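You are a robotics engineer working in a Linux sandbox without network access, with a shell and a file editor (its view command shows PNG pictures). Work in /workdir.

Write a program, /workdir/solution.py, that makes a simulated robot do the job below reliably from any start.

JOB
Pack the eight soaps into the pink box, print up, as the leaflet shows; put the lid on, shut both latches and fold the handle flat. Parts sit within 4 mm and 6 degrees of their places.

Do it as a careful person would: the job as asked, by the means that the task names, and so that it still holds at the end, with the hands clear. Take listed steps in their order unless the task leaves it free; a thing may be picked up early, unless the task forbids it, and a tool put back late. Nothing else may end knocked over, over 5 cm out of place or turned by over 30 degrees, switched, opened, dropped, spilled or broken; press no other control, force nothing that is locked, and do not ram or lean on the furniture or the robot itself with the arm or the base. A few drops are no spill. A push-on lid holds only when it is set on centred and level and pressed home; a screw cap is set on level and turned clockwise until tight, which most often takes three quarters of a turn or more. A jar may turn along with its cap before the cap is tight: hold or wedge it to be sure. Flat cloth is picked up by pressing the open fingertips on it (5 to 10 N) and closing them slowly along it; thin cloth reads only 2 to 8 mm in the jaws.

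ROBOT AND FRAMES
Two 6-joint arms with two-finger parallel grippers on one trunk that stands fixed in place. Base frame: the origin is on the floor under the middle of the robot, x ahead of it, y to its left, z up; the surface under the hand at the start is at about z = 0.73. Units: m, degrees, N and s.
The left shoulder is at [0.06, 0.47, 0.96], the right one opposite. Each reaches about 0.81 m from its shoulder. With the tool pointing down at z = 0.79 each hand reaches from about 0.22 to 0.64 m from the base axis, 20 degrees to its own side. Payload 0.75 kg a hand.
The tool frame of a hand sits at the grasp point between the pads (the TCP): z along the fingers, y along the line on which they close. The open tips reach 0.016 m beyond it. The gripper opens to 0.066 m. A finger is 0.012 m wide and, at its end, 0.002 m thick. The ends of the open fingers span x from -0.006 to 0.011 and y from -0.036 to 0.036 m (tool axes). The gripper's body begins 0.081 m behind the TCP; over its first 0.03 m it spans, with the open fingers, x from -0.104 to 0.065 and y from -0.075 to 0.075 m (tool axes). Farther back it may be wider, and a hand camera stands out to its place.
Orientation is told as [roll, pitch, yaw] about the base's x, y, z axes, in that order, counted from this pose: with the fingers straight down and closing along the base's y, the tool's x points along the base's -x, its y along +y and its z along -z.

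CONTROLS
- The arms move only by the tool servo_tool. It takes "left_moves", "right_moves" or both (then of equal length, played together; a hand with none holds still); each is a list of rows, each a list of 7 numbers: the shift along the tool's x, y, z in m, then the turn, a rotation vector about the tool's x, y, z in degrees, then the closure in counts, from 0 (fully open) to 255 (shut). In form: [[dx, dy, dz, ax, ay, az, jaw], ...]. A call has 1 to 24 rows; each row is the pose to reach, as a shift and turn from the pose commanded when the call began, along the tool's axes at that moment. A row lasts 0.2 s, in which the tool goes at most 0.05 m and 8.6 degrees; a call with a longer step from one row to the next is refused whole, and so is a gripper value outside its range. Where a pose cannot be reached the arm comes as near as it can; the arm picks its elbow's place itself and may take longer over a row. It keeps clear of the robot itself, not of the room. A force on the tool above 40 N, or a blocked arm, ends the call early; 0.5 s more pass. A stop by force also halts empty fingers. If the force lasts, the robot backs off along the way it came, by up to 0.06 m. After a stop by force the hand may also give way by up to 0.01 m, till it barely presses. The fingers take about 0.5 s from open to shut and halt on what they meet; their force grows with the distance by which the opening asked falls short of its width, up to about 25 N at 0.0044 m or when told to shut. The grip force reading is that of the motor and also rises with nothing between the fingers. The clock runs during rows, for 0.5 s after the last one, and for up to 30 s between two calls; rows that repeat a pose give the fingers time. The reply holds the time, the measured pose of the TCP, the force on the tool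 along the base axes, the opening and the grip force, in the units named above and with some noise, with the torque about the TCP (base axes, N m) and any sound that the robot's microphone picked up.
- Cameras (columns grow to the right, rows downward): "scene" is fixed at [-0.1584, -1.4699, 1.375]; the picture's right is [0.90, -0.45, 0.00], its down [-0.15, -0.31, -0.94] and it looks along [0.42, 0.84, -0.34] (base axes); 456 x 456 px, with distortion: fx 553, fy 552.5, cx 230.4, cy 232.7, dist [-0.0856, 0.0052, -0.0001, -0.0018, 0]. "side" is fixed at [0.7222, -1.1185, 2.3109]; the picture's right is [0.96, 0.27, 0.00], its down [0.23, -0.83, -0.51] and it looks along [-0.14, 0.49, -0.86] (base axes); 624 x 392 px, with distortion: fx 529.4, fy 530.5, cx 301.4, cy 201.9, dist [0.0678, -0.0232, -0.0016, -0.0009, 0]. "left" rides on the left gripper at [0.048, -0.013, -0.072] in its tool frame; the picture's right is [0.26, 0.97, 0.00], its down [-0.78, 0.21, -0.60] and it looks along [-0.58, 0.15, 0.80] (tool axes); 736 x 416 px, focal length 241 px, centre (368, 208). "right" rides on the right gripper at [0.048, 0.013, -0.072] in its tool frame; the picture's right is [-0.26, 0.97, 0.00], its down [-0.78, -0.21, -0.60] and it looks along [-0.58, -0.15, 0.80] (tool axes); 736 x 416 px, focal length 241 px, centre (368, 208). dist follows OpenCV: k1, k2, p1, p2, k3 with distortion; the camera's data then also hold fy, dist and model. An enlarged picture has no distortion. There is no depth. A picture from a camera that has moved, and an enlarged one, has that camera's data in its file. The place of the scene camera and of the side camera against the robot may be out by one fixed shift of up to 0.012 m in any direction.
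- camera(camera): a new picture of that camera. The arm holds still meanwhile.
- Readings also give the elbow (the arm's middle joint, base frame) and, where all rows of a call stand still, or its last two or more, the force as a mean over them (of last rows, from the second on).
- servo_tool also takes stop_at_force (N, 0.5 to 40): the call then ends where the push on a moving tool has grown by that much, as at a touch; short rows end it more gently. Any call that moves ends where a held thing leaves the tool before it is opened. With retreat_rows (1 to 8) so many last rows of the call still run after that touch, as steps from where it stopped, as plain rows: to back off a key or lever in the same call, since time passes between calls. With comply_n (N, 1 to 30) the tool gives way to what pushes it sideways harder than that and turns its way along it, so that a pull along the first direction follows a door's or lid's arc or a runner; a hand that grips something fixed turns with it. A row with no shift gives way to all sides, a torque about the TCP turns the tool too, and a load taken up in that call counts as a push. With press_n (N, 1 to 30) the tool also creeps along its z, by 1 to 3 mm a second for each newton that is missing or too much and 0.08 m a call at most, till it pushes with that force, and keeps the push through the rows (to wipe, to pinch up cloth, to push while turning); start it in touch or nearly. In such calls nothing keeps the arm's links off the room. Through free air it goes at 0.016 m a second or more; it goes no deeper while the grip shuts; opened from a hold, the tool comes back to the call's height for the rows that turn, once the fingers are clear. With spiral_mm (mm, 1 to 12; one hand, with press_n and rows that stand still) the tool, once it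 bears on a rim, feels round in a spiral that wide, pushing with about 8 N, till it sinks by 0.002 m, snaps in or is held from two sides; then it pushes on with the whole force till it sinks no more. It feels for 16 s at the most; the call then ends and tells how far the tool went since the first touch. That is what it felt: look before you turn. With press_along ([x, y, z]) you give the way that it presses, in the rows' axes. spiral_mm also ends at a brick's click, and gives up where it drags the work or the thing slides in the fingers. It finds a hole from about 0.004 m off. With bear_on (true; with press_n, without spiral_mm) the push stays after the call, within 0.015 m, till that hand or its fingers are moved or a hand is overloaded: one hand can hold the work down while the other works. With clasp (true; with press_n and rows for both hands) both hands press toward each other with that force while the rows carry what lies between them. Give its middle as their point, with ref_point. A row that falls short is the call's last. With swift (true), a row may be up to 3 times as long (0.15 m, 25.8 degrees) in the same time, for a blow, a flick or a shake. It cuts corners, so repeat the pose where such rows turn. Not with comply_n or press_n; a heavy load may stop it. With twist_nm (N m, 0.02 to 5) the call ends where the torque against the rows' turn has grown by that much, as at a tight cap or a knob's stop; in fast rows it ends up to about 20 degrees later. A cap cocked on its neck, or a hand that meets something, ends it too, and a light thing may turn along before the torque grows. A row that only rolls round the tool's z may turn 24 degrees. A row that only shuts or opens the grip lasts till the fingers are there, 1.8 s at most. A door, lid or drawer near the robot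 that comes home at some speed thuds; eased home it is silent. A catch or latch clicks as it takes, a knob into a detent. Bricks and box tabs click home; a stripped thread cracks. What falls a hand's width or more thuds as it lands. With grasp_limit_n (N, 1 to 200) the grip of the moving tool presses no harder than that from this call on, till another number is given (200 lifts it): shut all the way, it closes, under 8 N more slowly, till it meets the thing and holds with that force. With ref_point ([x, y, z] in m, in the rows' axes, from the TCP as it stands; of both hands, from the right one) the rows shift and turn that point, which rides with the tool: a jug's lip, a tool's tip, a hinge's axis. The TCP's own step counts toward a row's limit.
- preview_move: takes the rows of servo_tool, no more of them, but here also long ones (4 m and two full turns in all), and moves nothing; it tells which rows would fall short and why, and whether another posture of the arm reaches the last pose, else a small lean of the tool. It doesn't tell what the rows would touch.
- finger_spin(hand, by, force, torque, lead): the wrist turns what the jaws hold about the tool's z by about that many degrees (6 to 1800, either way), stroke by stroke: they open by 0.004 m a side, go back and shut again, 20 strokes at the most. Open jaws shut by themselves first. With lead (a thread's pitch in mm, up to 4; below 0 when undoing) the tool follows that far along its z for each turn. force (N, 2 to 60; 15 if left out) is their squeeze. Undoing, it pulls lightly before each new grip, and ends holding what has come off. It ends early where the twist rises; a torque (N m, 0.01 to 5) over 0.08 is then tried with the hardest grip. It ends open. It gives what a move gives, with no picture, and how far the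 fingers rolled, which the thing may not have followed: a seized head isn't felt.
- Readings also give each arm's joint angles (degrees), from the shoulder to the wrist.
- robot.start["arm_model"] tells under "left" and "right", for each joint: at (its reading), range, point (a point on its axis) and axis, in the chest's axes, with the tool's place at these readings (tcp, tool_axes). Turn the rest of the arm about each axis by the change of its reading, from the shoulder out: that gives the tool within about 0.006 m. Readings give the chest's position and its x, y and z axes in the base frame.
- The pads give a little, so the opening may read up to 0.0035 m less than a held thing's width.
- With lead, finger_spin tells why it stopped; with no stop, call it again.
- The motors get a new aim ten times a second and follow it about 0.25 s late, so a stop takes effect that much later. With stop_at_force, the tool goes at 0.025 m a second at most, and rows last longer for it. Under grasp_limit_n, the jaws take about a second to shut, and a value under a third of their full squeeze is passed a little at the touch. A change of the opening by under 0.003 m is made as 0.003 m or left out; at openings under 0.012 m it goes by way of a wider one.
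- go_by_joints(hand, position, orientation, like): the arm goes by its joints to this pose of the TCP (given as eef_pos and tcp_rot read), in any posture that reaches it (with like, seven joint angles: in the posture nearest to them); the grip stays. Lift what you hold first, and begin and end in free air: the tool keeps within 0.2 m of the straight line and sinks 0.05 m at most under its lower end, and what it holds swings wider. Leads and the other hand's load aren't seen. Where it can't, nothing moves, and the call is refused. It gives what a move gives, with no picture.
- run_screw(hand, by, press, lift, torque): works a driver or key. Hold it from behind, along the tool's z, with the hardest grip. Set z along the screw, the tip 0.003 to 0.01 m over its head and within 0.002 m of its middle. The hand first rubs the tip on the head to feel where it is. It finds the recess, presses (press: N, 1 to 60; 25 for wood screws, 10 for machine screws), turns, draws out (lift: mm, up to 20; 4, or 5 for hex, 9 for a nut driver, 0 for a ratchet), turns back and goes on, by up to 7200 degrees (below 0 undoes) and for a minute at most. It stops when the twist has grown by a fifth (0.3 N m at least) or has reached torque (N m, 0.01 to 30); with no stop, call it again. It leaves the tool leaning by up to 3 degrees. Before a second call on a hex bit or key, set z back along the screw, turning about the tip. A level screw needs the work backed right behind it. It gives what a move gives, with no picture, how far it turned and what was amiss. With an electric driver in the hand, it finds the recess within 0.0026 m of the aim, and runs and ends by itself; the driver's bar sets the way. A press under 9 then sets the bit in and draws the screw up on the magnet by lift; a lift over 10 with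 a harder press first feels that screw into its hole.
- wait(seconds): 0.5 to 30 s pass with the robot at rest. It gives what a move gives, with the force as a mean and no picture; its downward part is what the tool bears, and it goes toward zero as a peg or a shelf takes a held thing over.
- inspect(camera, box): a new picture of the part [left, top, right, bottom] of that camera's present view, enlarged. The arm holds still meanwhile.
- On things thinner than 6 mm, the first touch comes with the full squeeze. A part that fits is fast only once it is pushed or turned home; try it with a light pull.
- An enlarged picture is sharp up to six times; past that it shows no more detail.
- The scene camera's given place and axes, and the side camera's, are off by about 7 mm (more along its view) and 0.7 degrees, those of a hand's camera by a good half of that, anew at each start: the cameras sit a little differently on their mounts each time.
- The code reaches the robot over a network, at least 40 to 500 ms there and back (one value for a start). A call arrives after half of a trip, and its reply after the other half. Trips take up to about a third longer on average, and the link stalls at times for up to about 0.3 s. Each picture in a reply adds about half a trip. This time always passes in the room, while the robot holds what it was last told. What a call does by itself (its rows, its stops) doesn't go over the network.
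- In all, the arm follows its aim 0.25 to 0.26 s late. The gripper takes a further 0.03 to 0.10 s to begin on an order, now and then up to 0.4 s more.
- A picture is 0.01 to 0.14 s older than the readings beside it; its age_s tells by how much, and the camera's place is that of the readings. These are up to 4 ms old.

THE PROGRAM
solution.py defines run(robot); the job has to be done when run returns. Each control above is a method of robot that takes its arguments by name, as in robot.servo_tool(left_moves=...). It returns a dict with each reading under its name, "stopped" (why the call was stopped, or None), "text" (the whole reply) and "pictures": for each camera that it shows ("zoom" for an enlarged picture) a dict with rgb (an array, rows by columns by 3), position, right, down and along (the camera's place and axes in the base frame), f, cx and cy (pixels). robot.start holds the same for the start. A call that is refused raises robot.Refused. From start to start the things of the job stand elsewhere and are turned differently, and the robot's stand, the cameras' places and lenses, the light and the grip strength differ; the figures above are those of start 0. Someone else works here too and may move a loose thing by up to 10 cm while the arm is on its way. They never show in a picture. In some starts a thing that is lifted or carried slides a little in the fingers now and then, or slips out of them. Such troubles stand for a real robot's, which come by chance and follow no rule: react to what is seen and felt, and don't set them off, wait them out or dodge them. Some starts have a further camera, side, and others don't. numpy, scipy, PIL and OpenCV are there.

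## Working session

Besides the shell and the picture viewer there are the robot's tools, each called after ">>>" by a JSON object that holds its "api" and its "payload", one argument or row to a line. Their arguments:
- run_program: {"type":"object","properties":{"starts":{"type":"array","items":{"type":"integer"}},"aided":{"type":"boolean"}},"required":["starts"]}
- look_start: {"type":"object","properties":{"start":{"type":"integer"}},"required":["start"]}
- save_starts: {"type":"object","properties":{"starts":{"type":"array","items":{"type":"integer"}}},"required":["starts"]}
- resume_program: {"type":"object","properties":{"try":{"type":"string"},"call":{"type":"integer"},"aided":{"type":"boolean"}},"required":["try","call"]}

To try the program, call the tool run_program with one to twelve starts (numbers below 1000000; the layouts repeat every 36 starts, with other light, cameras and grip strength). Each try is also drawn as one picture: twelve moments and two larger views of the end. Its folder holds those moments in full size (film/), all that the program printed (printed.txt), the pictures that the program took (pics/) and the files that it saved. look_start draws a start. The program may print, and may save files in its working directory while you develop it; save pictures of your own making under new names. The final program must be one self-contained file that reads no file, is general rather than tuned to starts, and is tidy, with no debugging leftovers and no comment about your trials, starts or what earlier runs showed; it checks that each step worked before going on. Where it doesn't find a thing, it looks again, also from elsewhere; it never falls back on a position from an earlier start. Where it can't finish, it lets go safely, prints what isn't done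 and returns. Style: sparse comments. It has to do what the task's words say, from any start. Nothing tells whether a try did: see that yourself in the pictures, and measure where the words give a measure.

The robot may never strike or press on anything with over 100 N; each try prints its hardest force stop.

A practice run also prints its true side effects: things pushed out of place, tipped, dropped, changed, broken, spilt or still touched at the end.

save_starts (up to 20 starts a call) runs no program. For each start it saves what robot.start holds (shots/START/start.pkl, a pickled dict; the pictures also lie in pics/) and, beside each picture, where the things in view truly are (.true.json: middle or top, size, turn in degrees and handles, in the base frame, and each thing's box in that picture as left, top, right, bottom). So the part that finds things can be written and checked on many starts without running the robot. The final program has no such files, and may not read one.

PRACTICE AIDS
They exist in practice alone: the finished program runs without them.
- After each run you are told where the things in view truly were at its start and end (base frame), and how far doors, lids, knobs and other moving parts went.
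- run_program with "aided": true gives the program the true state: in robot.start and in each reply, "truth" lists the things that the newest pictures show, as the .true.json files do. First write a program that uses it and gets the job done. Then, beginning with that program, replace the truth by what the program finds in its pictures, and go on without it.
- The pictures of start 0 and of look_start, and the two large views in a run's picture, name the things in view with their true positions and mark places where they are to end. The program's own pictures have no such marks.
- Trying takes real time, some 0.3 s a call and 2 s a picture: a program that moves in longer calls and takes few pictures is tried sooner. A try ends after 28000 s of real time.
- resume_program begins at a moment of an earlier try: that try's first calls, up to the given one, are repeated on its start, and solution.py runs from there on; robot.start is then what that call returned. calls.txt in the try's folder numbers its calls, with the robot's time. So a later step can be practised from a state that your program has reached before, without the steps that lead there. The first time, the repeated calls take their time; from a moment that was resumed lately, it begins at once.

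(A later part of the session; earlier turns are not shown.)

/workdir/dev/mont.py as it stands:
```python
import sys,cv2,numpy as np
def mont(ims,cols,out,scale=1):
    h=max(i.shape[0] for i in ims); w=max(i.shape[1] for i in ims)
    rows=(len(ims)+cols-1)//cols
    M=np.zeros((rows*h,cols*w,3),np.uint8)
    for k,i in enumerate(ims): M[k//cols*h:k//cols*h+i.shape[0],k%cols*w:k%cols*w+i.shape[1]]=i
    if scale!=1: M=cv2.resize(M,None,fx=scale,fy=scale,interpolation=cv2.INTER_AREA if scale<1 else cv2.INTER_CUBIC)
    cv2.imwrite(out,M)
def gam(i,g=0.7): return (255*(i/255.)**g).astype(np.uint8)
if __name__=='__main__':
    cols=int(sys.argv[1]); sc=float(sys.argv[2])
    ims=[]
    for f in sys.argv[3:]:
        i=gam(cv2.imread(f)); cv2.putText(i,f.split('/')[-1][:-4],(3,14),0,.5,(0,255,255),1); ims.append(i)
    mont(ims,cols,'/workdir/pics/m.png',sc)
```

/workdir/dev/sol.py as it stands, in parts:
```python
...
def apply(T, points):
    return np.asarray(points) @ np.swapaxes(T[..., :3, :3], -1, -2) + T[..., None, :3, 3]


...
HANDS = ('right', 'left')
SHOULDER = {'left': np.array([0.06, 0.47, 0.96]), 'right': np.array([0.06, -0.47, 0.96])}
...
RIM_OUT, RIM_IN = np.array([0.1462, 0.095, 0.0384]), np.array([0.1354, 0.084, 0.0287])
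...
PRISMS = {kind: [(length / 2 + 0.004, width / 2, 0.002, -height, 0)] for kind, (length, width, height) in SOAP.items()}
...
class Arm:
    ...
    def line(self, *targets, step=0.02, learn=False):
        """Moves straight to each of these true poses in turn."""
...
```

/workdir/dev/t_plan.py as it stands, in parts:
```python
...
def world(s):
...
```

```bash
cd /workdir && cat dev/src/i_pack.py dev/src/j_close.py dev/src/k_run.py
```

```text
# ---------------------------------------------------------------- packing

SLOT_PITCH = 0.071
SLOTS = [('red', -1), ('red', 1), ('green', 0)] * 2 + [('cream', -1), ('cream', 1)]


def slot_pose(index):
    """Where a soap belongs, in the box's frame."""
    column = SLOTS[index][1]
    top = BOX_FLOOR + sum(SOAP[kind][2] for kind, other in SLOTS[:index + 1] if other == column)
    return shift(column * SLOT_PITCH, 0, top) @ turn('z', 90)


def slot_grip(index):
    """In the first layer the hand leans, so that its cameras clear the rim and the walls."""
    return grip_pose(15, 0.016, 0.013) if index < 2 else grip_pose(9, 0.007, 0.013) if index == 2 else grip_pose(0, 0, 0.015)


def rocked(kind, roll, pitch):
    """A soap tipped about its middle and raised to stand on its lowest edge."""
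    middle = up(-SOAP[kind][2] / 2)
    T = turn('y', pitch) @ turn('x', roll)
    half = SOAP[kind] / 2 - 0.003
    return up(np.abs(T[..., 2, :3]) @ half - half[2]) @ middle @ T @ inv(middle)


def handy(box):
    """Whether the right arm can fill a box that stands so, and the arms can reach its latches."""
    x, y, askew = box[..., 0, 3], box[..., 1, 3], wrap(yaw_of(box) - 90, 180)
    left_end = np.stack([x - 0.33 * np.sin(askew * DEG), y + 0.33 * np.cos(askew * DEG)], -1)
    return ((0.36 < x) & (x < 0.535) & (-0.335 < y) & (y < -0.2) & (np.abs(askew) < 17)
            & (norm(left_end - SHOULDER['left'][:2]) < 0.592))


class Packing(Handling):
    def __init__(self, robot):
        super().__init__(robot)
        self.tries = [0] * len(SLOTS)

    @property
    def filled(self):
        return {soap.slot: soap for soap in self.soaps if soap.packed}

    def station_box(self):
        """Brings the box to where both arms can work on it, its long side toward the robot."""
        for _ in range(14):
            planner = self.planner()
            soaps = [soap for soap in self.loose() if soap.kind in SOAP]
            if handy(self.pose(self.box)) and (self.filled or not any(
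                    planner.stranded(soap, self.box, self.pose(self.box)) for soap in soaps)):
                return
            goals = planner.places(self.box, np.arange(0.38, 0.53, 0.02), np.arange(-0.32, -0.21, 0.02),
                                   [82, 90, 98, -82, -90, -98])
            goals = goals[handy(shift(0.015, -0.012) @ goals)]
            cost = 12 * norm(goals[:, :2, 3] - [0.43, -0.27]) + np.abs(wrap(yaw_of(goals) - 95, 180)) / 20
            move = planner.toward_box_place(self.box, goals, cost)
            if not move:
                break
            self.make(move)
        raise Setback('no room for the box')

    def placing_pose(self, arm, index):
        """The tool's pose that sets the held soap in its slot, as level as the walls allow."""
        kind, box = arm.held.kind, self.pose(self.box)
        slot = max((slot_pose(index) @ turn('z', flip) for flip in (0, 180)),
                   key=lambda T: -(box @ T @ inv(arm.grasp))[0, 0])
        angles = grid(np.arange(-18.0, 19), np.arange(-6.0, 7, 2))
        tools = slot @ rocked(kind, *angles.T) @ inv(arm.grasp)
        room = wall_gap(apply(tools, gripper_points(OPEN)))
        best = (np.abs(angles) @ [1, 3] + 4000 * np.maximum(0.0045 - room, 0)).argmin()
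        print('placing', index, angles[best], room[best].round(4))  # DEBUG
        if room[best] < 0.0005:
            raise Setback(f'the {arm.held.name} sits badly in the fingers')
        return box @ tools[best]

    def set_in(self, arm, index):
        """Lowers the held soap into its slot and lets go."""
        soap, top = arm.held, TABLE + slot_pose(index)[2, 3]
        middle = up(-SOAP[soap.kind][2] / 2)
        T = self.placing_pose(arm, index)
        rise = min((arm.tool @ arm.grasp)[2, 3], TABLE + BOX_HEIGHT + 0.025 + SOAP[soap.kind][2]) - top
        arm.line(up(rise) @ T, up(0.011) @ T, learn=True)
        for _ in range(3):
            grasp = arm.grasp
            arm.settle(up(0.003) @ T, grasp @ middle, 0.0007, 0.002)
            self.check_held(arm)
            if (np.abs(to_twist(inv(grasp) @ arm.grasp)) > spread(0.0008, 1.5)).any():
                T = self.placing_pose(arm, index)
            miss = arm.miss(T, arm.grasp @ middle)
            print('settled', (miss * 1000).round(1), arm.force)  # DEBUG
            if norm(miss[:2]) < 0.0016 and miss[2] < 0.006:
                break
        if miss[2] > 0.008:
            raise Setback(f'the {soap.name} does not go down')
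        soap.z, soap.packed, soap.slot = top, True, index
        held = arm.tool @ arm.grasp
        self.release(arm, TABLE + BOX_HEIGHT + 0.04 - top)
        self.estimate.put(soap, flat(*(held @ middle)[:2, 3], yaw_of(held)), doubt=(0.004, 0.004, 3))

    def misfit(self, index):
        """How far a packed soap lies from its slot, as a part of what the job allows."""
        off = inv(self.pose(self.box) @ slot_pose(index)) @ self.pose(self.filled[index])
        return max(norm(off[:2, 3]) / 0.004, abs(wrap(yaw_of(off), 180)) / 6)

    def regrip(self, soap):
        """Takes hold of a soap in the box again."""
        arm, box, here = self.take('right'), self.pose(self.box), self.pose(soap)
        here = here @ turn('z', 180 * (here[0, 0] < 0))
        choices = grid(np.arange(-20, 21, 2), np.arange(0, 25, 3), np.arange(-0.01, 0.031, 0.005))
        roll, tilt, offset = choices.T
        tools = (here @ shift(offset, 0, -0.009 - 0.033 * np.abs(np.sin(roll * DEG)))
                 @ turn('x', roll) @ turn('y', -tilt) @ DOWN @ inv(TIP))
        points = apply(tools, gripper_points(OPEN))
        room = wall_gap(apply(inv(box), points))
        others = {other: self.pose(other) for other in self.soaps if other.packed and other is not soap}
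        if others:
            room = np.minimum(room, gaps(others, points).min(1) + 0.002)
        best = (np.abs(choices) @ [1, 0.3, 200] + 4000 * np.maximum(0.004 - room, 0)).argmin()
        print('regrip', choices[best], room[best])  # DEBUG
        if room[best] < 0:
            raise Setback(f'the fingers have no room at the {soap.name}')
        arm.opening = OPEN
        arm.travel(up(TABLE + BOX_HEIGHT + 0.04 - soap.z) @ tools[best], self.layout())
        self.grasp(arm, soap, tools[best], 0.012)
        return arm

    def pack_next(self):
        """Sets the next soap in, or one that is out of place again, and looks at the result."""
        index = self.unfinished_slots()[0]
        if index in self.filled:
            self.tries[index] += 1
            arm = self.regrip(self.filled[index])
        else:
            self.station_box()
            arm = self.fetch(SLOTS[index][0], either_way('carry', ['right'], [(slot_grip(index), 1)]))
            self.look_in_box(arm, 0.19)
        self.set_in(arm, index)
        view = self.look_in_box(arm)
        soap = self.filled[index]
        off = inv(slot_pose(index)) @ inv(self.pose(self.box)) @ self.pose(soap)  # DEBUG
        print('PACKED', index, soap in view.sightings, self.box in view.sightings, (off[:2, 3] * 1000).round(1), wrap(yaw_of(off), 180).round(1), 'true', true_off(self, index))  # DEBUG

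    def unfinished_slots(self):
        def uncovered(index):
            return not any(other > index and SLOTS[other][1] == SLOTS[index][1] for other in self.filled)

        askew = [index for index in self.filled if uncovered(index) and self.tries[index] < 4
                 and self.misfit(index) > (0.65 + 0.08 * self.tries[index] if index == max(self.filled) else 0.92)]
        return askew + [index for index in range(len(SLOTS)) if index not in self.filled]


# ---------------------------------------------------------------- lid, latches and handle

LATCH_HINGE = shift(0.158, 0, -0.013)
HANDLE_HINGE, HANDLE_RADIUS = up(0.018), 0.0345
HANDLE = np.array([[side * x, 0, r] for side in (1, -1) for x, r in (
    (0.005, 0.0345), (0.015, 0.0345), (0.025, 0.0345), (0.035, 0.0338), (0.043, 0.031), (0.05, 0.026),
    (0.054, 0.019), (0.053, 0.012))])


# The lower fingertip's ways round a latch's hinge, in mm outward and up. Its pad first drags the hanging
# flap out by its end, then gets under it, lifts it and tips it toward the lid.
BEFORE_FLAP, UNDER_FLAP = (14, -33), (-3, -33)
DRAG_OUT = [(-3, -24), (7, -22), (16, -17), (22, -25), BEFORE_FLAP]
LIFT = [(0, -23), (9, -17), (16, -8), (19, 4), (16, 13), (11, 18), (6, 18), (1, 18), (-4, 18)]


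def latch_tools(hinge, end, lean, swing, path):
    """Poses of a hand that points at the box's end, one finger over the other, its camera toward the robot."""
    x, z = np.transpose(path) / 1000
    turned = turn('z', swing) @ turn('y', lean) @ DOWN @ turn('z', end)
    tip = TIP @ shift(0, -np.sign(turned[2, 1]) * OPEN / 2)
    return hinge @ shift(x + 0.0045 * abs(np.sin(swing * DEG)), 0.02 * np.sin(swing * DEG), z) @ turned @ inv(tip)


def handle_angle(view, lid):
    """How far the handle leans from upright toward the lid's y: where the picture is bluer than on both sides."""
    angles = np.arange(-94.0, 95)
    bar = view.project(apply(lid @ HANDLE_HINGE @ turn('x', -angles), HANDLE))
    along = np.concatenate([np.gradient(half, axis=1) for half in np.split(bar, 2, 1)], 1)
    across = unit(along)[..., ::-1] * [1, -1] * view.f / norm(lid[:3, 3])
    blue = blur(blueness(view.rgb), 0.8)
    inner = np.mean([sample(blue, bar + k * across) for k in (-0.0015, 0, 0.0015)], 0)
    outer = np.mean([sample(blue, bar + k * across) for k in (-0.007, 0.007)], 0)
    score = (np.clip(inner - outer, -0.01, 0.04) * (sample(view.free, bar) > 0.99)).mean(1)
    print('handle score', score.max().round(4))  # DEBUG
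    return angles[score.argmax()] if score.max() > 0.006 else None


def latch_looks_shut(view, lid):
    """Whether the grey lip of the latch toward the lid's x reaches in over the lid's white tab."""
    ys = np.linspace(-0.022, 0.022, 12)
    lip, white = (view.project(apply(lid @ LATCH_HINGE, grid(xs, ys, [0.0275]))) for xs in ([0, 0.0015], [-0.007, -0.009]))
    shown = (sample(view.free, lip) > 0.99) & (sample(view.free, white) > 0.99)
    print('lip', shown.sum(), np.median(brighter(sample(view.rgb, white), sample(view.rgb, lip))[shown]).round(3), np.median((blueness(sample(view.rgb, lip)) - blueness(sample(view.rgb, white)))[shown]).round(3))  # DEBUG
    return shown.sum() > 5 and np.median(brighter(sample(view.rgb, white), sample(view.rgb, lip))[shown]) > 0.13


class Closing(Packing):
    def __init__(self, robot):
        super().__init__(robot)
        self.open_ends, self.folded = [-90, 90], False

    def lid_frame(self, end=90):
        """The lid's pose with x toward the robot's left (90) or right (-90)."""
        lid = up(LID_SEAT) @ self.pose(self.box)
        return lid @ turn('z', 180 * (lid[1, 0] * end < 0))

    def put_lid(self):
        self.station_box()
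        self.look_in_box(self.take('right'))
        arm = self.fetch('lid', LID_HOLDS)
        seat = max((self.pose(self.box) @ flat(0, 0, flip, LID_SEAT) for flip in (0, 180)),
                   key=lambda T: joint_margin(arm.joints_for(up(0.045) @ T @ inv(arm.grasp))))
        seat = inv(self.pose(self.box)) @ seat

        def over(height):
            return up(height) @ self.pose(self.box) @ seat @ inv(arm.grasp)

        arm.travel(over(0.045), self.layout())
        self.check_held(arm)
        arm.line(over(0.022), learn=True)
        arm.settle(over(0.015), arm.grasp)
        self.check_held(arm)
        arm.settle(over(0.013), arm.grasp)
        self.lower(arm, over(-0.003), arm.grasp, 0.004)
        self.check_held(arm)
        lid = inv(self.pose(self.box)) @ arm.tool @ arm.grasp
        print('lid', (lid[:3, 3] * 1000).round(1), tilt_of(lid), arm.force)  # DEBUG
        if lid[2, 3] > LID_SEAT + 0.004:
            self.box.known = False
            raise Setback('the lid does not go down')
        self.lid.packed = True
        self.release(arm, 0.06)
        arm.opening = OPEN
        self.look_in_box(arm, 0.25)

    def see_closed(self, view, end=90):
        """The lid's frame as this picture's camera sees it."""
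        if self.box not in view.sightings:
            self.box.known = False
            raise Setback('the box is not where it was')
        return view.sightings[self.box].T @ inv(self.pose(self.box)) @ self.lid_frame(end)

    def look_close(self, arm):
        """The arm's errors are little known where it points level, so each picture may shift it."""
        self.estimate.doubt_arm(arm.hand, spread(0.003, 0.4))
        a = inv(self.pose(self.box)) @ arm.tool @ TIP  # DEBUG
        view = self.observe(arm)
        print('surprise', round(self.estimate.surprise), ((inv(self.pose(self.box)) @ arm.tool @ TIP - a)[:3, 3] * 1000).round(1))  # DEBUG
        return view

    def line_up(self, end):
        """Brings an arm before a latch; gives the arm, its poses along a path and a place to look from."""
        self.search([self.box])
        others = self.layout(self.box, self.lid)
        for swing, lean, hand in itertools.product((0, 10, -10, 20, -20, 30, -30, 42, -42), (88, 80), HANDS):
            def tools(*path):
                return latch_tools(self.lid_frame(end) @ LATCH_HINGE, end, lean, swing, path)

            def place(height):
                return up(height) @ tools(UNDER_FLAP)[0] @ shift(0.03, 0, -0.075)

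            way = np.concatenate([[place(0.11), place(0)], tools(UNDER_FLAP, *LIFT)])
            q = self.arms[hand].joints_for(way)
            if joint_margin(q).min() > 3 and q[:, 2].min() > 20 and gaps(others, apply(way, gripper_points(OPEN))).min() > 0.015:
                arm = self.take(hand)
                arm.opening = OPEN
                for height in (0.11, 0):
                    arm.travel(place(height), self.layout())
                    self.see_closed(self.look_close(arm))
                print('stroke', hand, swing, lean, q[2])  # DEBUG
                return arm, tools, place(0.11)
        raise Setback('a latch is out of reach')

    def stroke_latch(self, end):
        """Gives whether the latch clicked, and whether it looks shut."""
        arm, tools, place = self.line_up(end)
        def say(tag, p):  # DEBUG
            print(tag, p, (self.lid_frame(end)[:3, :3].T @ arm.miss(tools(p)[0]) * 1000).round(1), arm.force, (arm.command - arm.q).round(1))  # DEBUG
        for point in ((24, -44), (20, -24), BEFORE_FLAP):
            arm.line(*tools(point), learn=True)
        self.look_close(arm)
        arm.clicked = False
        for way in (DRAG_OUT, LIFT):
            for point in (BEFORE_FLAP, UNDER_FLAP):
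                arm.settle(tools(point)[0], across=0.002, upright=0.002, tries=3)
                say('at', point)  # DEBUG
            for point in way:
                arm.line(*tools(point), step=0.008)
                say('at', point)  # DEBUG
                if arm.clicked or norm(arm.miss(tools(point)[0])) > 0.009:
                    break
        arm.line(shift(*0.025 * self.lid_frame(end)[:3, 0]) @ arm.tool, place)
        self.estimate.loosen(self.box, (0.003, 0.003, 1))
        shut = latch_looks_shut(view := self.look_close(arm), self.see_closed(view, end))
        print('latch', arm.clicked, shut, angles(arm))  # DEBUG
        return arm.clicked, shut

    def shut_latch(self):
        clicked, shut = self.stroke_latch(self.open_ends[0])
        if not (shut and (clicked or self.stroke_latch(self.open_ends[0])[1])):
            raise Setback('a latch has not shut')
        self.open_ends.pop(0)

    def see_handle(self):
        self.search([self.box])
        arm, lid = self.take('right'), self.lid_frame()
        arm.opening = 0.03
        view = self.look_at(arm, lid[:3, 3] + [0, 0, 0.02], 0.28, yaw_of(lid) - np.array([40, 50]), (36, 28), (0, -0.45, 1))
        angle = handle_angle(view, self.see_closed(view))
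        print('handle', angle, angles(arm))  # DEBUG
        if angle is None:
            raise Setback('the handle is not seen')
        return arm, angle

    def push_handle(self, arm, side, path, settle=False):
        """Leads both fingertips along a path: mm toward one side of the handle's hinge and over it."""
        hinge, path = self.lid_frame() @ HANDLE_HINGE, np.array(path) / 1000
        for tilt in (0, 8, 16, 24):
            tools = hinge @ shift(0, side * path[:, 0], path[:, 1]) @ turn('z', -90) @ grip_pose(tilt, 0, 0)
            if arm.joints_for(tools)[:, 2].min() > 17:
                break
        arm.travel(up(0.03) @ tools[0], self.layout())
        arm.line(tools[0], learn=True)
        arm.settle(tools[0], across=0.001, upright=0.002)
        arm.line(*tools[1:], step=0.008)
        print('pushed', (arm.miss(tools[-1]) * 1000).round(1), arm.force)  # DEBUG
        arm.line(up(0.03) @ shift(*(tools[-2] - tools[-1])[:3, 3] / 2) @ tools[-1])

    def fold_handle(self):
        """The handle folds to one side only; a light nudge tells which."""
        arm, angle = self.see_handle()
        for nudge, side in itertools.product((7, 11), (-1, 1)):
            if abs(angle) < 5:
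                self.push_handle(arm, side, [(-14, 28), (nudge - 7, 28)])
                angle = self.see_handle()[1]
        if abs(angle) < 5:
            raise Setback('the handle does not give')
        side = np.sign(angle)
        if abs(angle) < 45:
            self.push_handle(arm, side, [(-14, 28), (0, 27), (12, 21), (22, 12)])
            angle = self.see_handle()[1]
        for depth in (0, -4, -8):
            if 45 <= abs(angle) < 84:
                reach, height = 34.5 * np.sin(abs(angle) * DEG), 34.5 * np.cos(angle * DEG)
                self.push_handle(arm, side, [(reach, height + 12), (33, height / 2), (34, depth)])
                angle = self.see_handle()[1]
        if abs(angle) < 84:
            raise Setback('the handle is not flat')
        self.folded = True


# ---------------------------------------------------------------- the job

class Job(Closing):
    def steps(self):
        """Each step's name, whether it is still to do, and the action that works on it."""
        return (('finding the things', not self.surveyed, self.survey),
                ('packing the soaps', not self.lid.packed and bool(self.unfinished_slots()), self.pack_next),
                ('putting the lid on', not self.lid.packed, self.put_lid),
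                ('shutting the latches', bool(self.open_ends), self.shut_latch),
                ('folding the handle', not self.folded, self.fold_handle))

    def attempt(self, action):
        try:
            action()
            return True
        except (Setback, self.robot.Refused) as setback:
            print('Setback:', setback)
            return False

    def work(self):
        setbacks = 0
        while setbacks < 6:
            actions = [action for _, to_do, action in self.steps() if to_do]
            if not actions:
                break
            if self.attempt(actions[0]):
                setbacks = 0
                checkpoint(self)  # DEBUG
            else:
                setbacks += 1
                any(self.attempt(self.recover) for _ in range(3))
        for arm in self.arms.values():
            self.attempt(lambda: arm.travel(PARKED[arm.hand], self.layout()))
        left = [name for name, to_do, _ in self.steps() if to_do]
        print('Not done: ' + ', '.join(left) if left else 'The box is packed and shut.')


def run(robot):
    Job(robot).work()
```

```bash
cd /workdir && cat dev/dbg.py dev/r1.py dev/r6.py dev/build.py dev/sub.py dev/lt.py dev/pv.py dev/lg.py dev/t29.py dev/t30.py dev/replay.py dev/t_plan.py; ls runs; nproc; free -g
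```

```text
import pickle, time, traceback
np.set_printoptions(suppress=True, precision=4, linewidth=170)
LOG = []
import builtins
_f = open('log.txt', 'w'); EVENTS = []
def print(*a, **k):
    builtins.print(*a, **k, file=_f); _f.flush(); s = ' '.join(map(str, a))
    if s.startswith(('Setback', 'Not done', 'The box is', 'Traceback', 'regrip')) or '] !' in s or 'Error' in s: EVENTS.append(f'[{SPY[0].n}]' + s.strip()[-600 if 'Error' in s else 0:].replace('Setback: ', '').replace('the ', ''))
SPY = []
class Spy:
    def __init__(s, r): s.r, s.start, s.Refused, s.n, s.truth = r, r.start, r.Refused, 0, {}
    def __getattr__(s, k):
        def f(**kw):
            rep = getattr(s.r, k)(**kw); s.n += 1
            for l in rep['text'].split('\n'):
                if any(w in l.lower() for w in ('reach', 'sound', 'hear', 'stopped', 'click', 'thud', 'slip', 'left the')): print(f'   [{s.n}] !', l[:200])
            if rep.get('truth') and k == 'camera': s.truth = rep['truth']
            return rep
        return f
def report(job):
    for t in job.things + [job.leaflet]: print('  ', t.kind, t.known, job.estimate.x[t.slots].round(3), end=';')
    print()
_obs = Scene.observe
def observe(self, arm):
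    v = _obs(self, arm)
    LOG.append(dict(n=arm.robot.n, hand=arm.hand, q=v.q, load=v.load, gap=arm.gap, mount=v.mount, balance=arm.balance, grasp=v.grasp, cam=self.camera(v), truth=arm.robot.truth,
                    poses=[(t.kind, self.pose(t), t.known) for t in self.things], seen=[(self.things.index(t), s.T, s.information, s.match, s.seen) for t, s in v.sightings.items()]))
    print(f'   [{arm.robot.n}] {arm.hand[0]} sees', ' '.join(f'{t.kind[0]}{s.match:.2f}' for t, s in v.sightings.items()), 'lost:' + ''.join(t.kind[0] for t in self.things if t.found and not t.known) if any(t.found and not t.known for t in self.things) else '',
          '' if not arm.held else 'NOT IN HAND' if v.grasp is None else f'tip in {arm.held.kind} {((inv(v.grasp) @ TIP)[:3, 3] * 1000).round(1)} {Rotation.from_matrix((inv(v.grasp) @ inv(DOWN))[:3, :3]).as_euler("xyz", degrees=True).round(1)}')
    return v
Scene.observe = observe
GO = []
_go = Arm.go
def go(self, way, step=0.02, learn=True):
    q0, c0 = self.q, self.command
    _go(self, way, step, learn)
    GO.append(dict(n=self.robot.n, hand=self.hand, q0=q0, c0=c0, way=np.array(way), command=self.command, q=self.q, load=self.load, learn=learn, step=step, force=self.force))
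Arm.go = go
def guarded(f):
    def run(robot):
        SPY.append(Spy(robot))
        try: f(SPY[0])
        except Exception: print(traceback.format_exc()[-900:])
        builtins.print('; '.join(EVENTS)[-1100:], 'wall', round(time.time() - T0))
        pickle.dump(LOG, open('log.pkl', 'wb')); pickle.dump(GO, open('go.pkl', 'wb'))
    return run
def true_off(job, index):
    tr = job.arms['right'].robot.truth
    if not tr: return None
    tr = tr if isinstance(tr, list) else tr.get('things', tr)
    mid = lambda t: np.array(t['centre'])
    yaw = lambda t: t['yaw']
    try:
        b = [t for t in tr if t['name'] == 'storage box'][0]
        B = flat(*mid(b)[:2], yaw(b)); B = B @ turn('z', 180 * ((inv(B) @ job.pose(job.box))[0, 0] < 0))
        S = B @ slot_pose(index); c = (S @ up(-SOAP[SLOTS[index][0]][2] / 2))[:3, 3]
        s = min((t for t in tr if t['name'] == 'soap pack'), key=lambda t: norm(mid(t) - c))
        return (S[:3, :3].T @ (mid(s) - c) * 1000).round(1), round(wrap(yaw(s) - yaw_of(S), 180), 1)
    except Exception as e: return repr(e)
def resumed(robot, path=None):
    st = dict(robot.wait(seconds=0.5))
    if path:
        import sys, types
        class U(pickle.Unpickler):
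            def find_class(s, m, n): return globals()[n] if n in ('Job', 'Arm', 'Thing', 'Estimate', 'Scene') else super().find_class(m, n)
        job = Job.__new__(Job); job.__dict__ = U(open(path, 'rb')).load()
        job.pose = job.estimate.pose; job.robot = robot
        for t in job.things + [job.leaflet]: t.name = NAMES[t.kind]; t.__dict__.setdefault('lean', np.eye(4))
        for k, v in dict(surveyed=True, open_ends=[-90, 90], folded=False, tries=[0] * 8).items(): job.__dict__.setdefault(k, v)
        for a in job.arms.values(): a.robot = robot; a.clicked = False; a.read(st); a.__dict__.setdefault('learnt_at', a.q)
        return job
    st['pictures'] = {h: robot.camera(camera=h)['pictures'][h] for h in HANDS}
    robot.start = st
    return Job(robot)
def save(job, name='state.pkl'):
    import sys, types
    m = sys.modules.setdefault(Job.__module__, types.ModuleType(Job.__module__))
    for c in (Job, Arm, Thing, Estimate): setattr(m, c.__name__, c)
    rs = [a.robot for a in job.arms.values()]
    for a in job.arms.values(): a.robot = None
    pickle.dump({k: v for k, v in job.__dict__.items() if k not in ('pose', 'robot', 'filled')}, open(name, 'wb'))
    for a, r in zip(job.arms.values(), rs): a.robot = r
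def zoom(job, arm, point, k=4):
    v = arm.picture() if False else None
    cam = arm.tool @ arm.mount; P = apply(inv(cam), [point])[0]; u = P[:2] / P[2] * 241.3 + [368, 208]
    w, h = 368 / k, 208 / k; u = np.clip(u, [w, h], [736 - w, 416 - h])
    p = arm.robot.inspect(camera=arm.hand, box=[int(x) for x in (u[0] - w, u[1] - h, u[0] + w, u[1] + h)])['pictures']['zoom']
    LOG.append(dict(n=arm.robot.n, hand=arm.hand, cam=cam, zoom=(p['f'], p['cx'], p['cy']), poses=[(t.kind, job.pose(t), t.known) for t in job.things], q=arm.q, zaxes=camera_place(p), given=forward(arm.hand, arm.q) @ arm.given_mount))
    print('zoom', arm.robot.n)
def angles(arm):
    tr = arm.robot.truth; tr = tr if isinstance(tr, list) else tr.get('things', [])
    return [(t['name'].split()[-2][0] + t['name'].split()[-1][0], t['now']) for t in tr if 'now' in t] + [t['centre'][:2] + [t['yaw']] for t in tr if t['name'] == 'storage box']
def checkpoint(job):
    n = job.robot.n; save(job, f's{n}.pkl'); print('-- checkpoint', n, 'cpu', round(time.process_time()), 'wall', round(time.time() - T0))
T0 = time.time()
@guarded
def run(robot):
    Job(robot).work()
@guarded
def run(robot):
    job = resumed(robot, '/workdir/runs/013_start4/on.pkl')
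    job.work()
import sys,os,textwrap,base64
os.chdir('/workdir')
def prints():
    s='# Grey pictures of the printed faces, 1 mm a pixel (JPEG).\nPRINT_PICTURES = {\n'
    for k in('red','green','cream'):
        t=base64.b64encode(open(f'dev/print_{k}.jpg','rb').read()).decode()
        s+=f"    '{k}': (\n"+''.join(f"        '{t[i:i+108]}'\n" for i in range(0,len(t),108))+'    ),\n'
    return s+'}\n\n'
def source(*extra):
    fs=sorted(os.listdir('dev/src')); fs=[f for f in fs if f.endswith('.py')]
    s=open('dev/src/'+fs[0]).read()+prints()+''.join(open('dev/src/'+f).read() for f in fs[1:])
    return s.rstrip()+'\n'+''.join('\n\n'+open(e).read() for e in extra)
if __name__=='__main__':
    open('solution.py','w').write(source(*sys.argv[1:])); open('dev/sol.py','w').write(source())
def sub(p, *pairs):
    p='/workdir/dev/'+p; s=open(p).read()
    for a,b in pairs:
        assert s.count(a)==1,(p,a,s.count(a)); s=s.replace(a,b)
    open(p,'w').write(s)
def span(p,a,b,new):
    p='/workdir/dev/'+p; s=open(p).read(); i=s.index(a); j=s.index(b,i) if b else len(s)
    open(p,'w').write(s[:i]+new+s[j:])
import sys,re,glob
r,a,b=sys.argv[1],int(sys.argv[2]),int(sys.argv[3]); on=False
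for l in open(glob.glob(f'/workdir/runs/{r}*')[0]+'/log.txt'):
    m=re.match(r'\s*\[(\d+)\]',l)
    if m: on=a<=int(m[1])<=b
    if on: print(l.rstrip()[:170])
from lg import *
out=[]
for a in sys.argv[3:]:
    s,ns=a.split(':'); L=load(s if '_' in s else '022_start'+s)
    for n in ns.split(','):
        e=L[int(n)]; i=img(e); v=view(e); cv2.putText(i,s,(60,14),0,.5,(0,255,255),1)
        for k,P,known in e['poses']:
            if abs(P[0,3])>.01: dots(i,v,inv(e['cam'])@P,FACE[k][::1 if k in('box','lid') else 5],(0,255,0) if known else (0,0,255))
        out.append(i)
mont(out,int(sys.argv[1]),'/workdir/pics/m.png',float(sys.argv[2]))
import sys,os,pickle,glob,json
sys.path.insert(0,'/workdir/dev')
from sol import *
from mont import mont,gam
np.set_printoptions(suppress=True, precision=4, linewidth=170)
def rundir(r): return glob.glob(f'/workdir/runs/{r}*')[0]
def load(r):
    d=rundir(r); L=pickle.load(open(d+'/log.pkl','rb'))
    calls=[l.split() for l in open(d+'/calls.txt') if l[0].isdigit()]
    cams=[int(c[0]) for c in calls if c[3] in('camera','inspect')]
    files=sorted((f for f in glob.glob(d+'/pics/*.png') if not os.path.basename(f).startswith('000')),key=lambda f:int(os.path.basename(f).split('_')[0]))
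    m=dict(zip(cams[::-1],files[::-1])); off=0
    off=cams[-1]-max(e['n'] for e in L) if int(calls[-1][0])>L[-1]['n']+60 else 0
    for e in L: e['file']=m.get(e['n']+off)
    return {e['n']:e for e in L}
def view(e):
    p=json.load(open(e['file'][:-3]+'json')); p['rgb']=cv2.imread(e['file'])[...,::-1]
    v=View(p,e['balance']); v.hide_fingers(e['mount'],e['gap']); v.hand,v.q,v.load,v.mount=e['hand'],e['q'],e['load'],e['mount']
    return v
def img(e,g=0.7):
    i=gam(cv2.imread(e['file']),g); cv2.putText(i,str(e['n']),(3,14),0,.5,(0,255,255),1); return i
def dots(i,v,T,pts,c=(0,255,0)):
    P=apply(T,pts)
    for u in v.project(P[P[:,2]>0.01]):
        if np.abs(u).max()<3000: cv2.circle(i,tuple(np.round((u-.5)*16).astype(int)),12,c,-1,cv2.LINE_AA,4)
if __name__=='__main__':
    L=load(sys.argv[1]); mont([img(L[int(n)]) for n in sys.argv[4:]],int(sys.argv[2]),'/workdir/pics/m.png',float(sys.argv[3]))
from lg import *
def B(tr,e):
    b=[t for t in tr if t['name']=='storage box']
    if not b: return None
    T=flat(*b[0]['centre'][:2],b[0]['yaw']); return T@turn('z',180*((inv(T)@e['poses'][0][1])[0,0]<0))
for r in sys.argv[1:]:
    L=load(r); print(r); last=None
    for n,e in L.items():
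        if e['hand']!='right': continue
        Bt=B(e['truth'],e); Bt=last if Bt is None else Bt; last=Bt
        if e['load']>0 and e['grasp'] is not None and e['load']!=.2 and Bt is not None:
            S=e['cam']@inv(e['mount'])@e['grasp']; h={.202:.035,.28:.044,.165:.03}[e['load']]; c=(S@up(-h/2))[:3,3]
            est=apply(inv(e['poses'][0][1]),[c])[0]
            if abs(est[0])>.12 or abs(est[1])>.07: continue
            s=[t for t in e['truth'] if t['name']=='soap pack']; s=min(s,key=lambda t:norm(np.array(t['centre'])-c))
            tr=apply(inv(Bt),[s['centre']])[0]
            print(' ',n,'est',(est*1000).round(1),'true-est',((tr-est)*1000).round(1),'box yaw',round(yaw_of(Bt)),[e['poses'][i][0][0] for i,*_ in e['seen']])
from lg import *
r=sys.argv[1]; a,b=int(sys.argv[2]),int(sys.argv[3])
L=load(r); G=pickle.load(open(rundir(r)+'/go.pkl','rb')); e=[x for n,x in L.items() if n<=a][-1]; er=[x for n,x in L.items() if n<=b and x['hand']=='right'][-1]
E=Estimate(); box=E.new_thing('box'); lay={box:e['poses'][0][1]}
off=inv(forward('right',er['q']))@er['cam']@inv(er['mount'])
for g in G:
    if a<=g['n']<=b:
        print(g['n'],g['hand'],g['q0'].round(),'->',g['way'].round().tolist(),'F',g['force'],(g['command']-g['q']).round(1))
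        if g['hand']=='right':
            c=[g['q0'],*g['way']]; w=np.vstack([np.linspace(x,y,8) for x,y in zip(c,c[1:])]); T=forward('right',w)@off; pts=gripper_points(OPEN); P=apply(T,pts)
            print('  grip',(gaps(lay,P)[:,0]*1000).round()); F=joint_frames('right',w); 
            print('  fore',(gaps(lay,np.linspace(F[2][:,:3,3],F[4][:,:3,3],12,axis=1))[:,0]*1000).round())
            k=gaps(lay,P)[:,0].argmin(); print('  nearest',pts[gaps(lay,P[k][:,None])[:,0].argmin()], 'wrist',F[4][-1,:3,3], 'tcp',T[-1,:3,3])
from lg import *
import sol
from types import SimpleNamespace as NS
def true_box(e):
    b=[t for t in e['truth'] if t['name']=='storage box']
    if not b: return None
    T=flat(*b[0]['centre'][:2],b[0]['yaw']); return T@turn('z',180*((inv(T)@e['poses'][0][1])[0,0]<0))
def prepare(r):
    f=f'/tmp/rp_{r}.pkl'
    if os.path.exists(f): return pickle.load(open(f,'rb'))
    L=list(load(r).values()); last=None
    for e in L:
        Bt=true_box(e); last=e['Bt']=last if Bt is None else Bt; e['test']=None
        if e['hand']=='right' and e['load'] in(.202,.28,.165) and e['grasp'] is not None:
            S=e['cam']@inv(e['mount'])@e['grasp']; h={.202:.035,.28:.044,.165:.03}[e['load']]; c=(S@up(-h/2))[:3,3]; est=apply(inv(e['poses'][0][1]),[c])[0]
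            if abs(est[0])<.12 and abs(est[1])<.07:
                if est[2]>.2 and not any(s[0]==0 for s in e['seen']):
                    v=view(e); v.hide(apply(inv(e['mount'])@e['grasp'],BODY['red']),5); s=see_outline(v,inv(e['cam'])@e['poses'][0][1],box_edges)
                    if s: e['seen'].append((0,s.T,s.information,s.match,s.seen))
                if est[2]<.12:
                    s=min([t for t in e['truth'] if t['name']=='soap pack'],key=lambda t:norm(np.array(t['centre'])-c)); e['test']=(e['grasp']@up(-h/2),apply(inv(last),[s['centre']])[0])
    pickle.dump(L,open(f,'wb')); return L
def replay(L,extra=None):
    E=Estimate(); things=[E.new_thing(k) for k,_,_ in L[0]['poses']]; out=[]; old=[None]*10
    for e in L:
        v=NS(hand=e['hand'],q=e['q'],load=e['load'],mount=e['mount']); E.follow(v.hand,v.q)
        for t in things: E.loosen(t,(.0001,.0001,.03))
        if e['test'] is not None:
            G,tr=e['test']; sl=np.r_[E.slots['right'],things[0].slots]; X=E.x[sl]+1e-5*np.eye(len(sl)+1)[:,1:]
            p=(inv(flat(*X[:,sol.ERRORS:].T))@sol.true_tool('right',v.q,X[:,:sol.ERRORS],v.load)@G)[:,:3,3]; J=(p[1:]-p[0]).T/1e-5
            out.append((e['n'],tr,(tr-p[0])*1000,np.sqrt(np.diag(J@E.P[np.ix_(sl,sl)]@J.T))*1000))
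        for i,T,inf,m,seen in e['seen']:
            t=things[i]; s=Sighting(T,inf,m,seen); P=e['poses'][i][1]
            moved=old[i] is None or abs(P[2,3]-t.z)>1e-4
            if moved or not E.update(t,v,s):
                if i==0 and old[0] is not None and any(x.z>TABLE+.0 and 0 for x in things): pass
                E.put(t,E.tool(v.hand,v.q,v.load)@v.mount@T,P[2,3]); E.update(t,v,s,1e9)
                if i==0 and (inv(E.pose(t))@P)[0,0]<0: E.x[t.slots[2]]+=180
            old[i]=P
    return out
RUNS=['021_start0','021_start8','021_start21']+[f'022_start{s}' for s in(101,102,103,104,105,107,108,109,110,112)]
def firsts(o):
    a=[x for x in o if x[1][2]<.04 and abs(x[1][0])>.05]; b=[x for x in a if x[1][0]*a[0][1][0]<0]
    return a[:1]+b[:1]
if __name__=='__main__':
    for r in RUNS:
        o=replay(prepare(r)); print(r,*[f'{n} {d.round(1)} sd{sd.round(1)}' for n,tr,d,sd in firsts(o)])
import sys,pickle,time; sys.path[:0]=['/workdir/dev','/workdir']
from sol import *; from layouts import truth
KIND={35:'red',44:'green',30:'cream'}
def world(s):
    E=Estimate(); L={}
    for t in truth(s):
        k={'soap pack':KIND.get(round(t.get('size',[0,0,0])[2]*1000)),'storage box':'box','soap box lid':'lid'}.get(t['name'])
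        if k: th=E.new_thing(k); L[th]=flat(t['centre'][0]+.008,t['centre'][1],t['yaw'],th.z)
    front=min(apply(T,BODY[t.kind][:20] if t.kind=='box' else BODY[t.kind])[:,0].min() for t,T in L.items())
    back=max(apply(T,BODY[t.kind])[:,0].max() for t,T in L.items() if T[1,3]>-.1)
    L[E.new_thing('leaflet')]=flat(back+.012,.16,0)@LEANING
    return E,L,front
if __name__=='__main__':
  for s in map(int,sys.argv[1:]):
    E,L,front=world(s); box=[t for t in L if t.kind=='box'][0]; log=[]; t0=time.time()
    def do(m):
        log.append(f'{m.thing.kind[0]}:{m.hold.how[0]}{m.hold.hand[0].upper()}'+(f'({m.goal[0,3]:.2f},{m.goal[1,3]:.2f},{yaw_of(m.goal):.0f})' if m.thing.kind in('box','lid') else '')); L[m.thing]=m.goal
    ok=True
    for i in range(10):
        P=Planner(E,L,front); g=P.places(box,np.arange(.38,.53,.02),np.arange(-.32,-.21,.02),[82,90,98,-82,-90,-98]); g=g[handy(shift(.015,-.012)@g)]
        if handy(L[box]) and not any(P.stranded(t,box,L[box]) for t in L if t.kind in SOAP): break
        m=P.toward_box_place(box,g,12*norm(g[:,:2,3]-[.43,-.27])+np.abs(wrap(yaw_of(g)-95,180))/20)
        if m is None: ok=False; log.append('NOBOX'); break
        do(m)
    else: ok=False
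    for k,grip in [('red',(15,.016,.013))]*2+[('green',(9,.007,.013))]+[(k,(0,0,.015)) for k in('red','red','green','cream','cream')]:
        if not ok: break
        for i in range(8):
            m=Planner(E,L,front).toward_pick([t for t in L if t.kind==k],either_way('carry',['right'],[(grip_pose(*grip),1)]),[box])
            if m is None: ok=False; log.append('NO'+k); break
            if m.goal is None: log.append(k.upper()[0]+'!'); del L[m.thing]; break
            do(m)
        else: ok=False
    for i in range(8):
        if not ok: break
        m=Planner(E,L,front).toward_pick([t for t in L if t.kind=='lid'],LID_HOLDS,[box])
        if m is None: ok=False; log.append('NOLID'); break
        if m.goal is None: break
        do(m)
    print(s,ok,f'{time.time()-t0:.0f}s',' '.join(log),flush=True)
002_start1
004_start0
005_start0
006_start0
007_start16
007_start20
007_start4
008_start4
009_start0
010_start4
011_start4
012_start0
012_start1
013_start4
014_start4
015_start4
016_start4
017_start4
018_start4
019_start4
020_start4
021_start0
021_start21
021_start8
022_start101
022_start102
022_start103
022_start104
022_start105
022_start106
022_start107
022_start108
022_start109
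022_start110
022_start111
022_start112
2
               total        used        free      shared  buff/cache   available
Mem:               3           0           3           0           0           3
Swap:              0           0           0
```

```bash
cd /workdir && cat layouts.py | head -30; ls; ls shots | head -50; ls runs/022_start101 | head -30; head -c 1500 runs/022_start101/printed.txt
```

```text
import json,glob,pickle,numpy as np
def truth(s):
    T={}
    for f in sorted(glob.glob(f'shots/{s}/pics/*.true.json')):
        for t in json.load(open(f))['things']:
            T[(t['name'],tuple(t['centre']))]=t
    return list(T.values())
if __name__=='__main__':
  for s in range(36):
    d=pickle.load(open(f'shots/{s}/start.pkl','rb'))
    T=truth(s)
    print('==',s,list(d['pictures']),'scene',d['pictures']['scene']['position'], 'side',d['pictures'].get('side',{}).get('position'))
    for t in T:
        if t['name']!='soap pack': print('  ',t['name'],t['centre'],t.get('size'),t.get('yaw'),{k:v for k,v in t.items() if k not in('name','centre','size','yaw','box','foot_top_z','tilt')} if s<2 else '')
    print('   soaps',[(t['centre'][0],t['centre'][1],int(t['size'][2]*1000),int(t['yaw'])) + ((t['tilt'],) if t['tilt'] else ()) for t in T if t['name']=='soap pack'])
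dev
layouts.py
pics
plotlay.py
runs
shots
solution.py
start0
0
1
10
11
12
13
14
15
16
17
18
19
2
20
21
22
23
24
25
26
27
28
29
3
30
31
32
33
34
35
4
5
6
7
8
9
calls.txt
film
film.png
go.pkl
log.pkl
log.txt
pics
printed.txt
s114.pkl
s139.pkl
s180.pkl
s204.pkl
s225.pkl
s242.pkl
s269.pkl
s27.pkl
s310.pkl
s356.pkl
s404.pkl
s450.pkl
s505.pkl
s548.pkl
s574.pkl
s60.pkl
s625.pkl
s656.pkl
s77.pkl
s95.pkl
solution.py
[60]regrip [12.    18.     0.015] 0.002714108545367383; [77]regrip [12.   18.    0.02] 0.002714108545367383; [95]regrip [12.   18.    0.02] 0.0027020717627957436; [114]regrip [12.   18.    0.02] 0.002714108545367383; [180]regrip [-12.    18.     0.02] 0.002714108545367383; [204]regrip [-12.    18.     0.02] 0.002714108545367383; [225]regrip [-12.    18.     0.02] 0.002714108545367383; [571][571] ! heard: click; [622][622] ! heard: click; [634][634] ! stopped in row 2 (right hand): force on tool passed its limit at 40 N (readings are from after stop); commanded pose is now measured one; [634]right arm was stopped; [658]The box is packed and shut. wall 784
```

```bash
cd /workdir/dev && cat > t31.py <<'E'
import sys; sys.path[:0]=['/workdir/dev','/workdir']
from t_plan import *
from mont import mont
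out=[]
for s in range(36):
    E,L,front=world(s); im=np.full((230,400,3),255,np.uint8)
    px=lambda P:np.round(np.c_[(0.47-P[:,1])*290,(0.88-P[:,0])*290]).astype(np.int32)
    for t,T in L.items():
        c={'red':(0,0,220),'green':(0,160,0),'cream':(0,200,220),'box':(200,120,255),'lid':(150,150,150),'leaflet':(0,0,0)}[t.kind]
        a,b=(RIM_OUT[:2] if t.kind=='box' else PRISMS[t.kind][0][:2])
        cv2.polylines(im,[px(apply(T,[[a,b,0],[a,-b,0],[-a,-b,0],[-a,b,0]]))],True,c,2)
    for h in HANDS: cv2.circle(im,tuple(px(SHOULDER[h][None])[0]),int(.58*290),(200,200,200),1)
    cv2.line(im,tuple(px(np.array([[.2,.5]]))[0]),tuple(px(np.array([[.2,-.9]]))[0]),(200,200,200))
    cv2.putText(im,str(s),(3,14),0,.5,(0,0,0),1); out.append(im)
mont(out,5,'/workdir/pics/m.png',1.0)
E
python t31.py
```

```text
Traceback (most recent call last):
  File "/workdir/dev/t31.py", line 6, in <module>
    E,L,front=world(s); im=np.full((230,400,3),255,np.uint8)
              ~~~~~^^^
  File "/workdir/dev/t_plan.py", line 9, in world
    front=min(apply(T,BODY[t.kind][:20] if t.kind=='box' else BODY[t.kind])[:,0].min() for t,T in L.items())
ValueError: min() iterable argument is empty
```

```bash
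cd /workdir && sed -i "s#f'shots/#f'/workdir/shots/#g" layouts.py && cd dev && python t31.py
```

```text
(no output)
```

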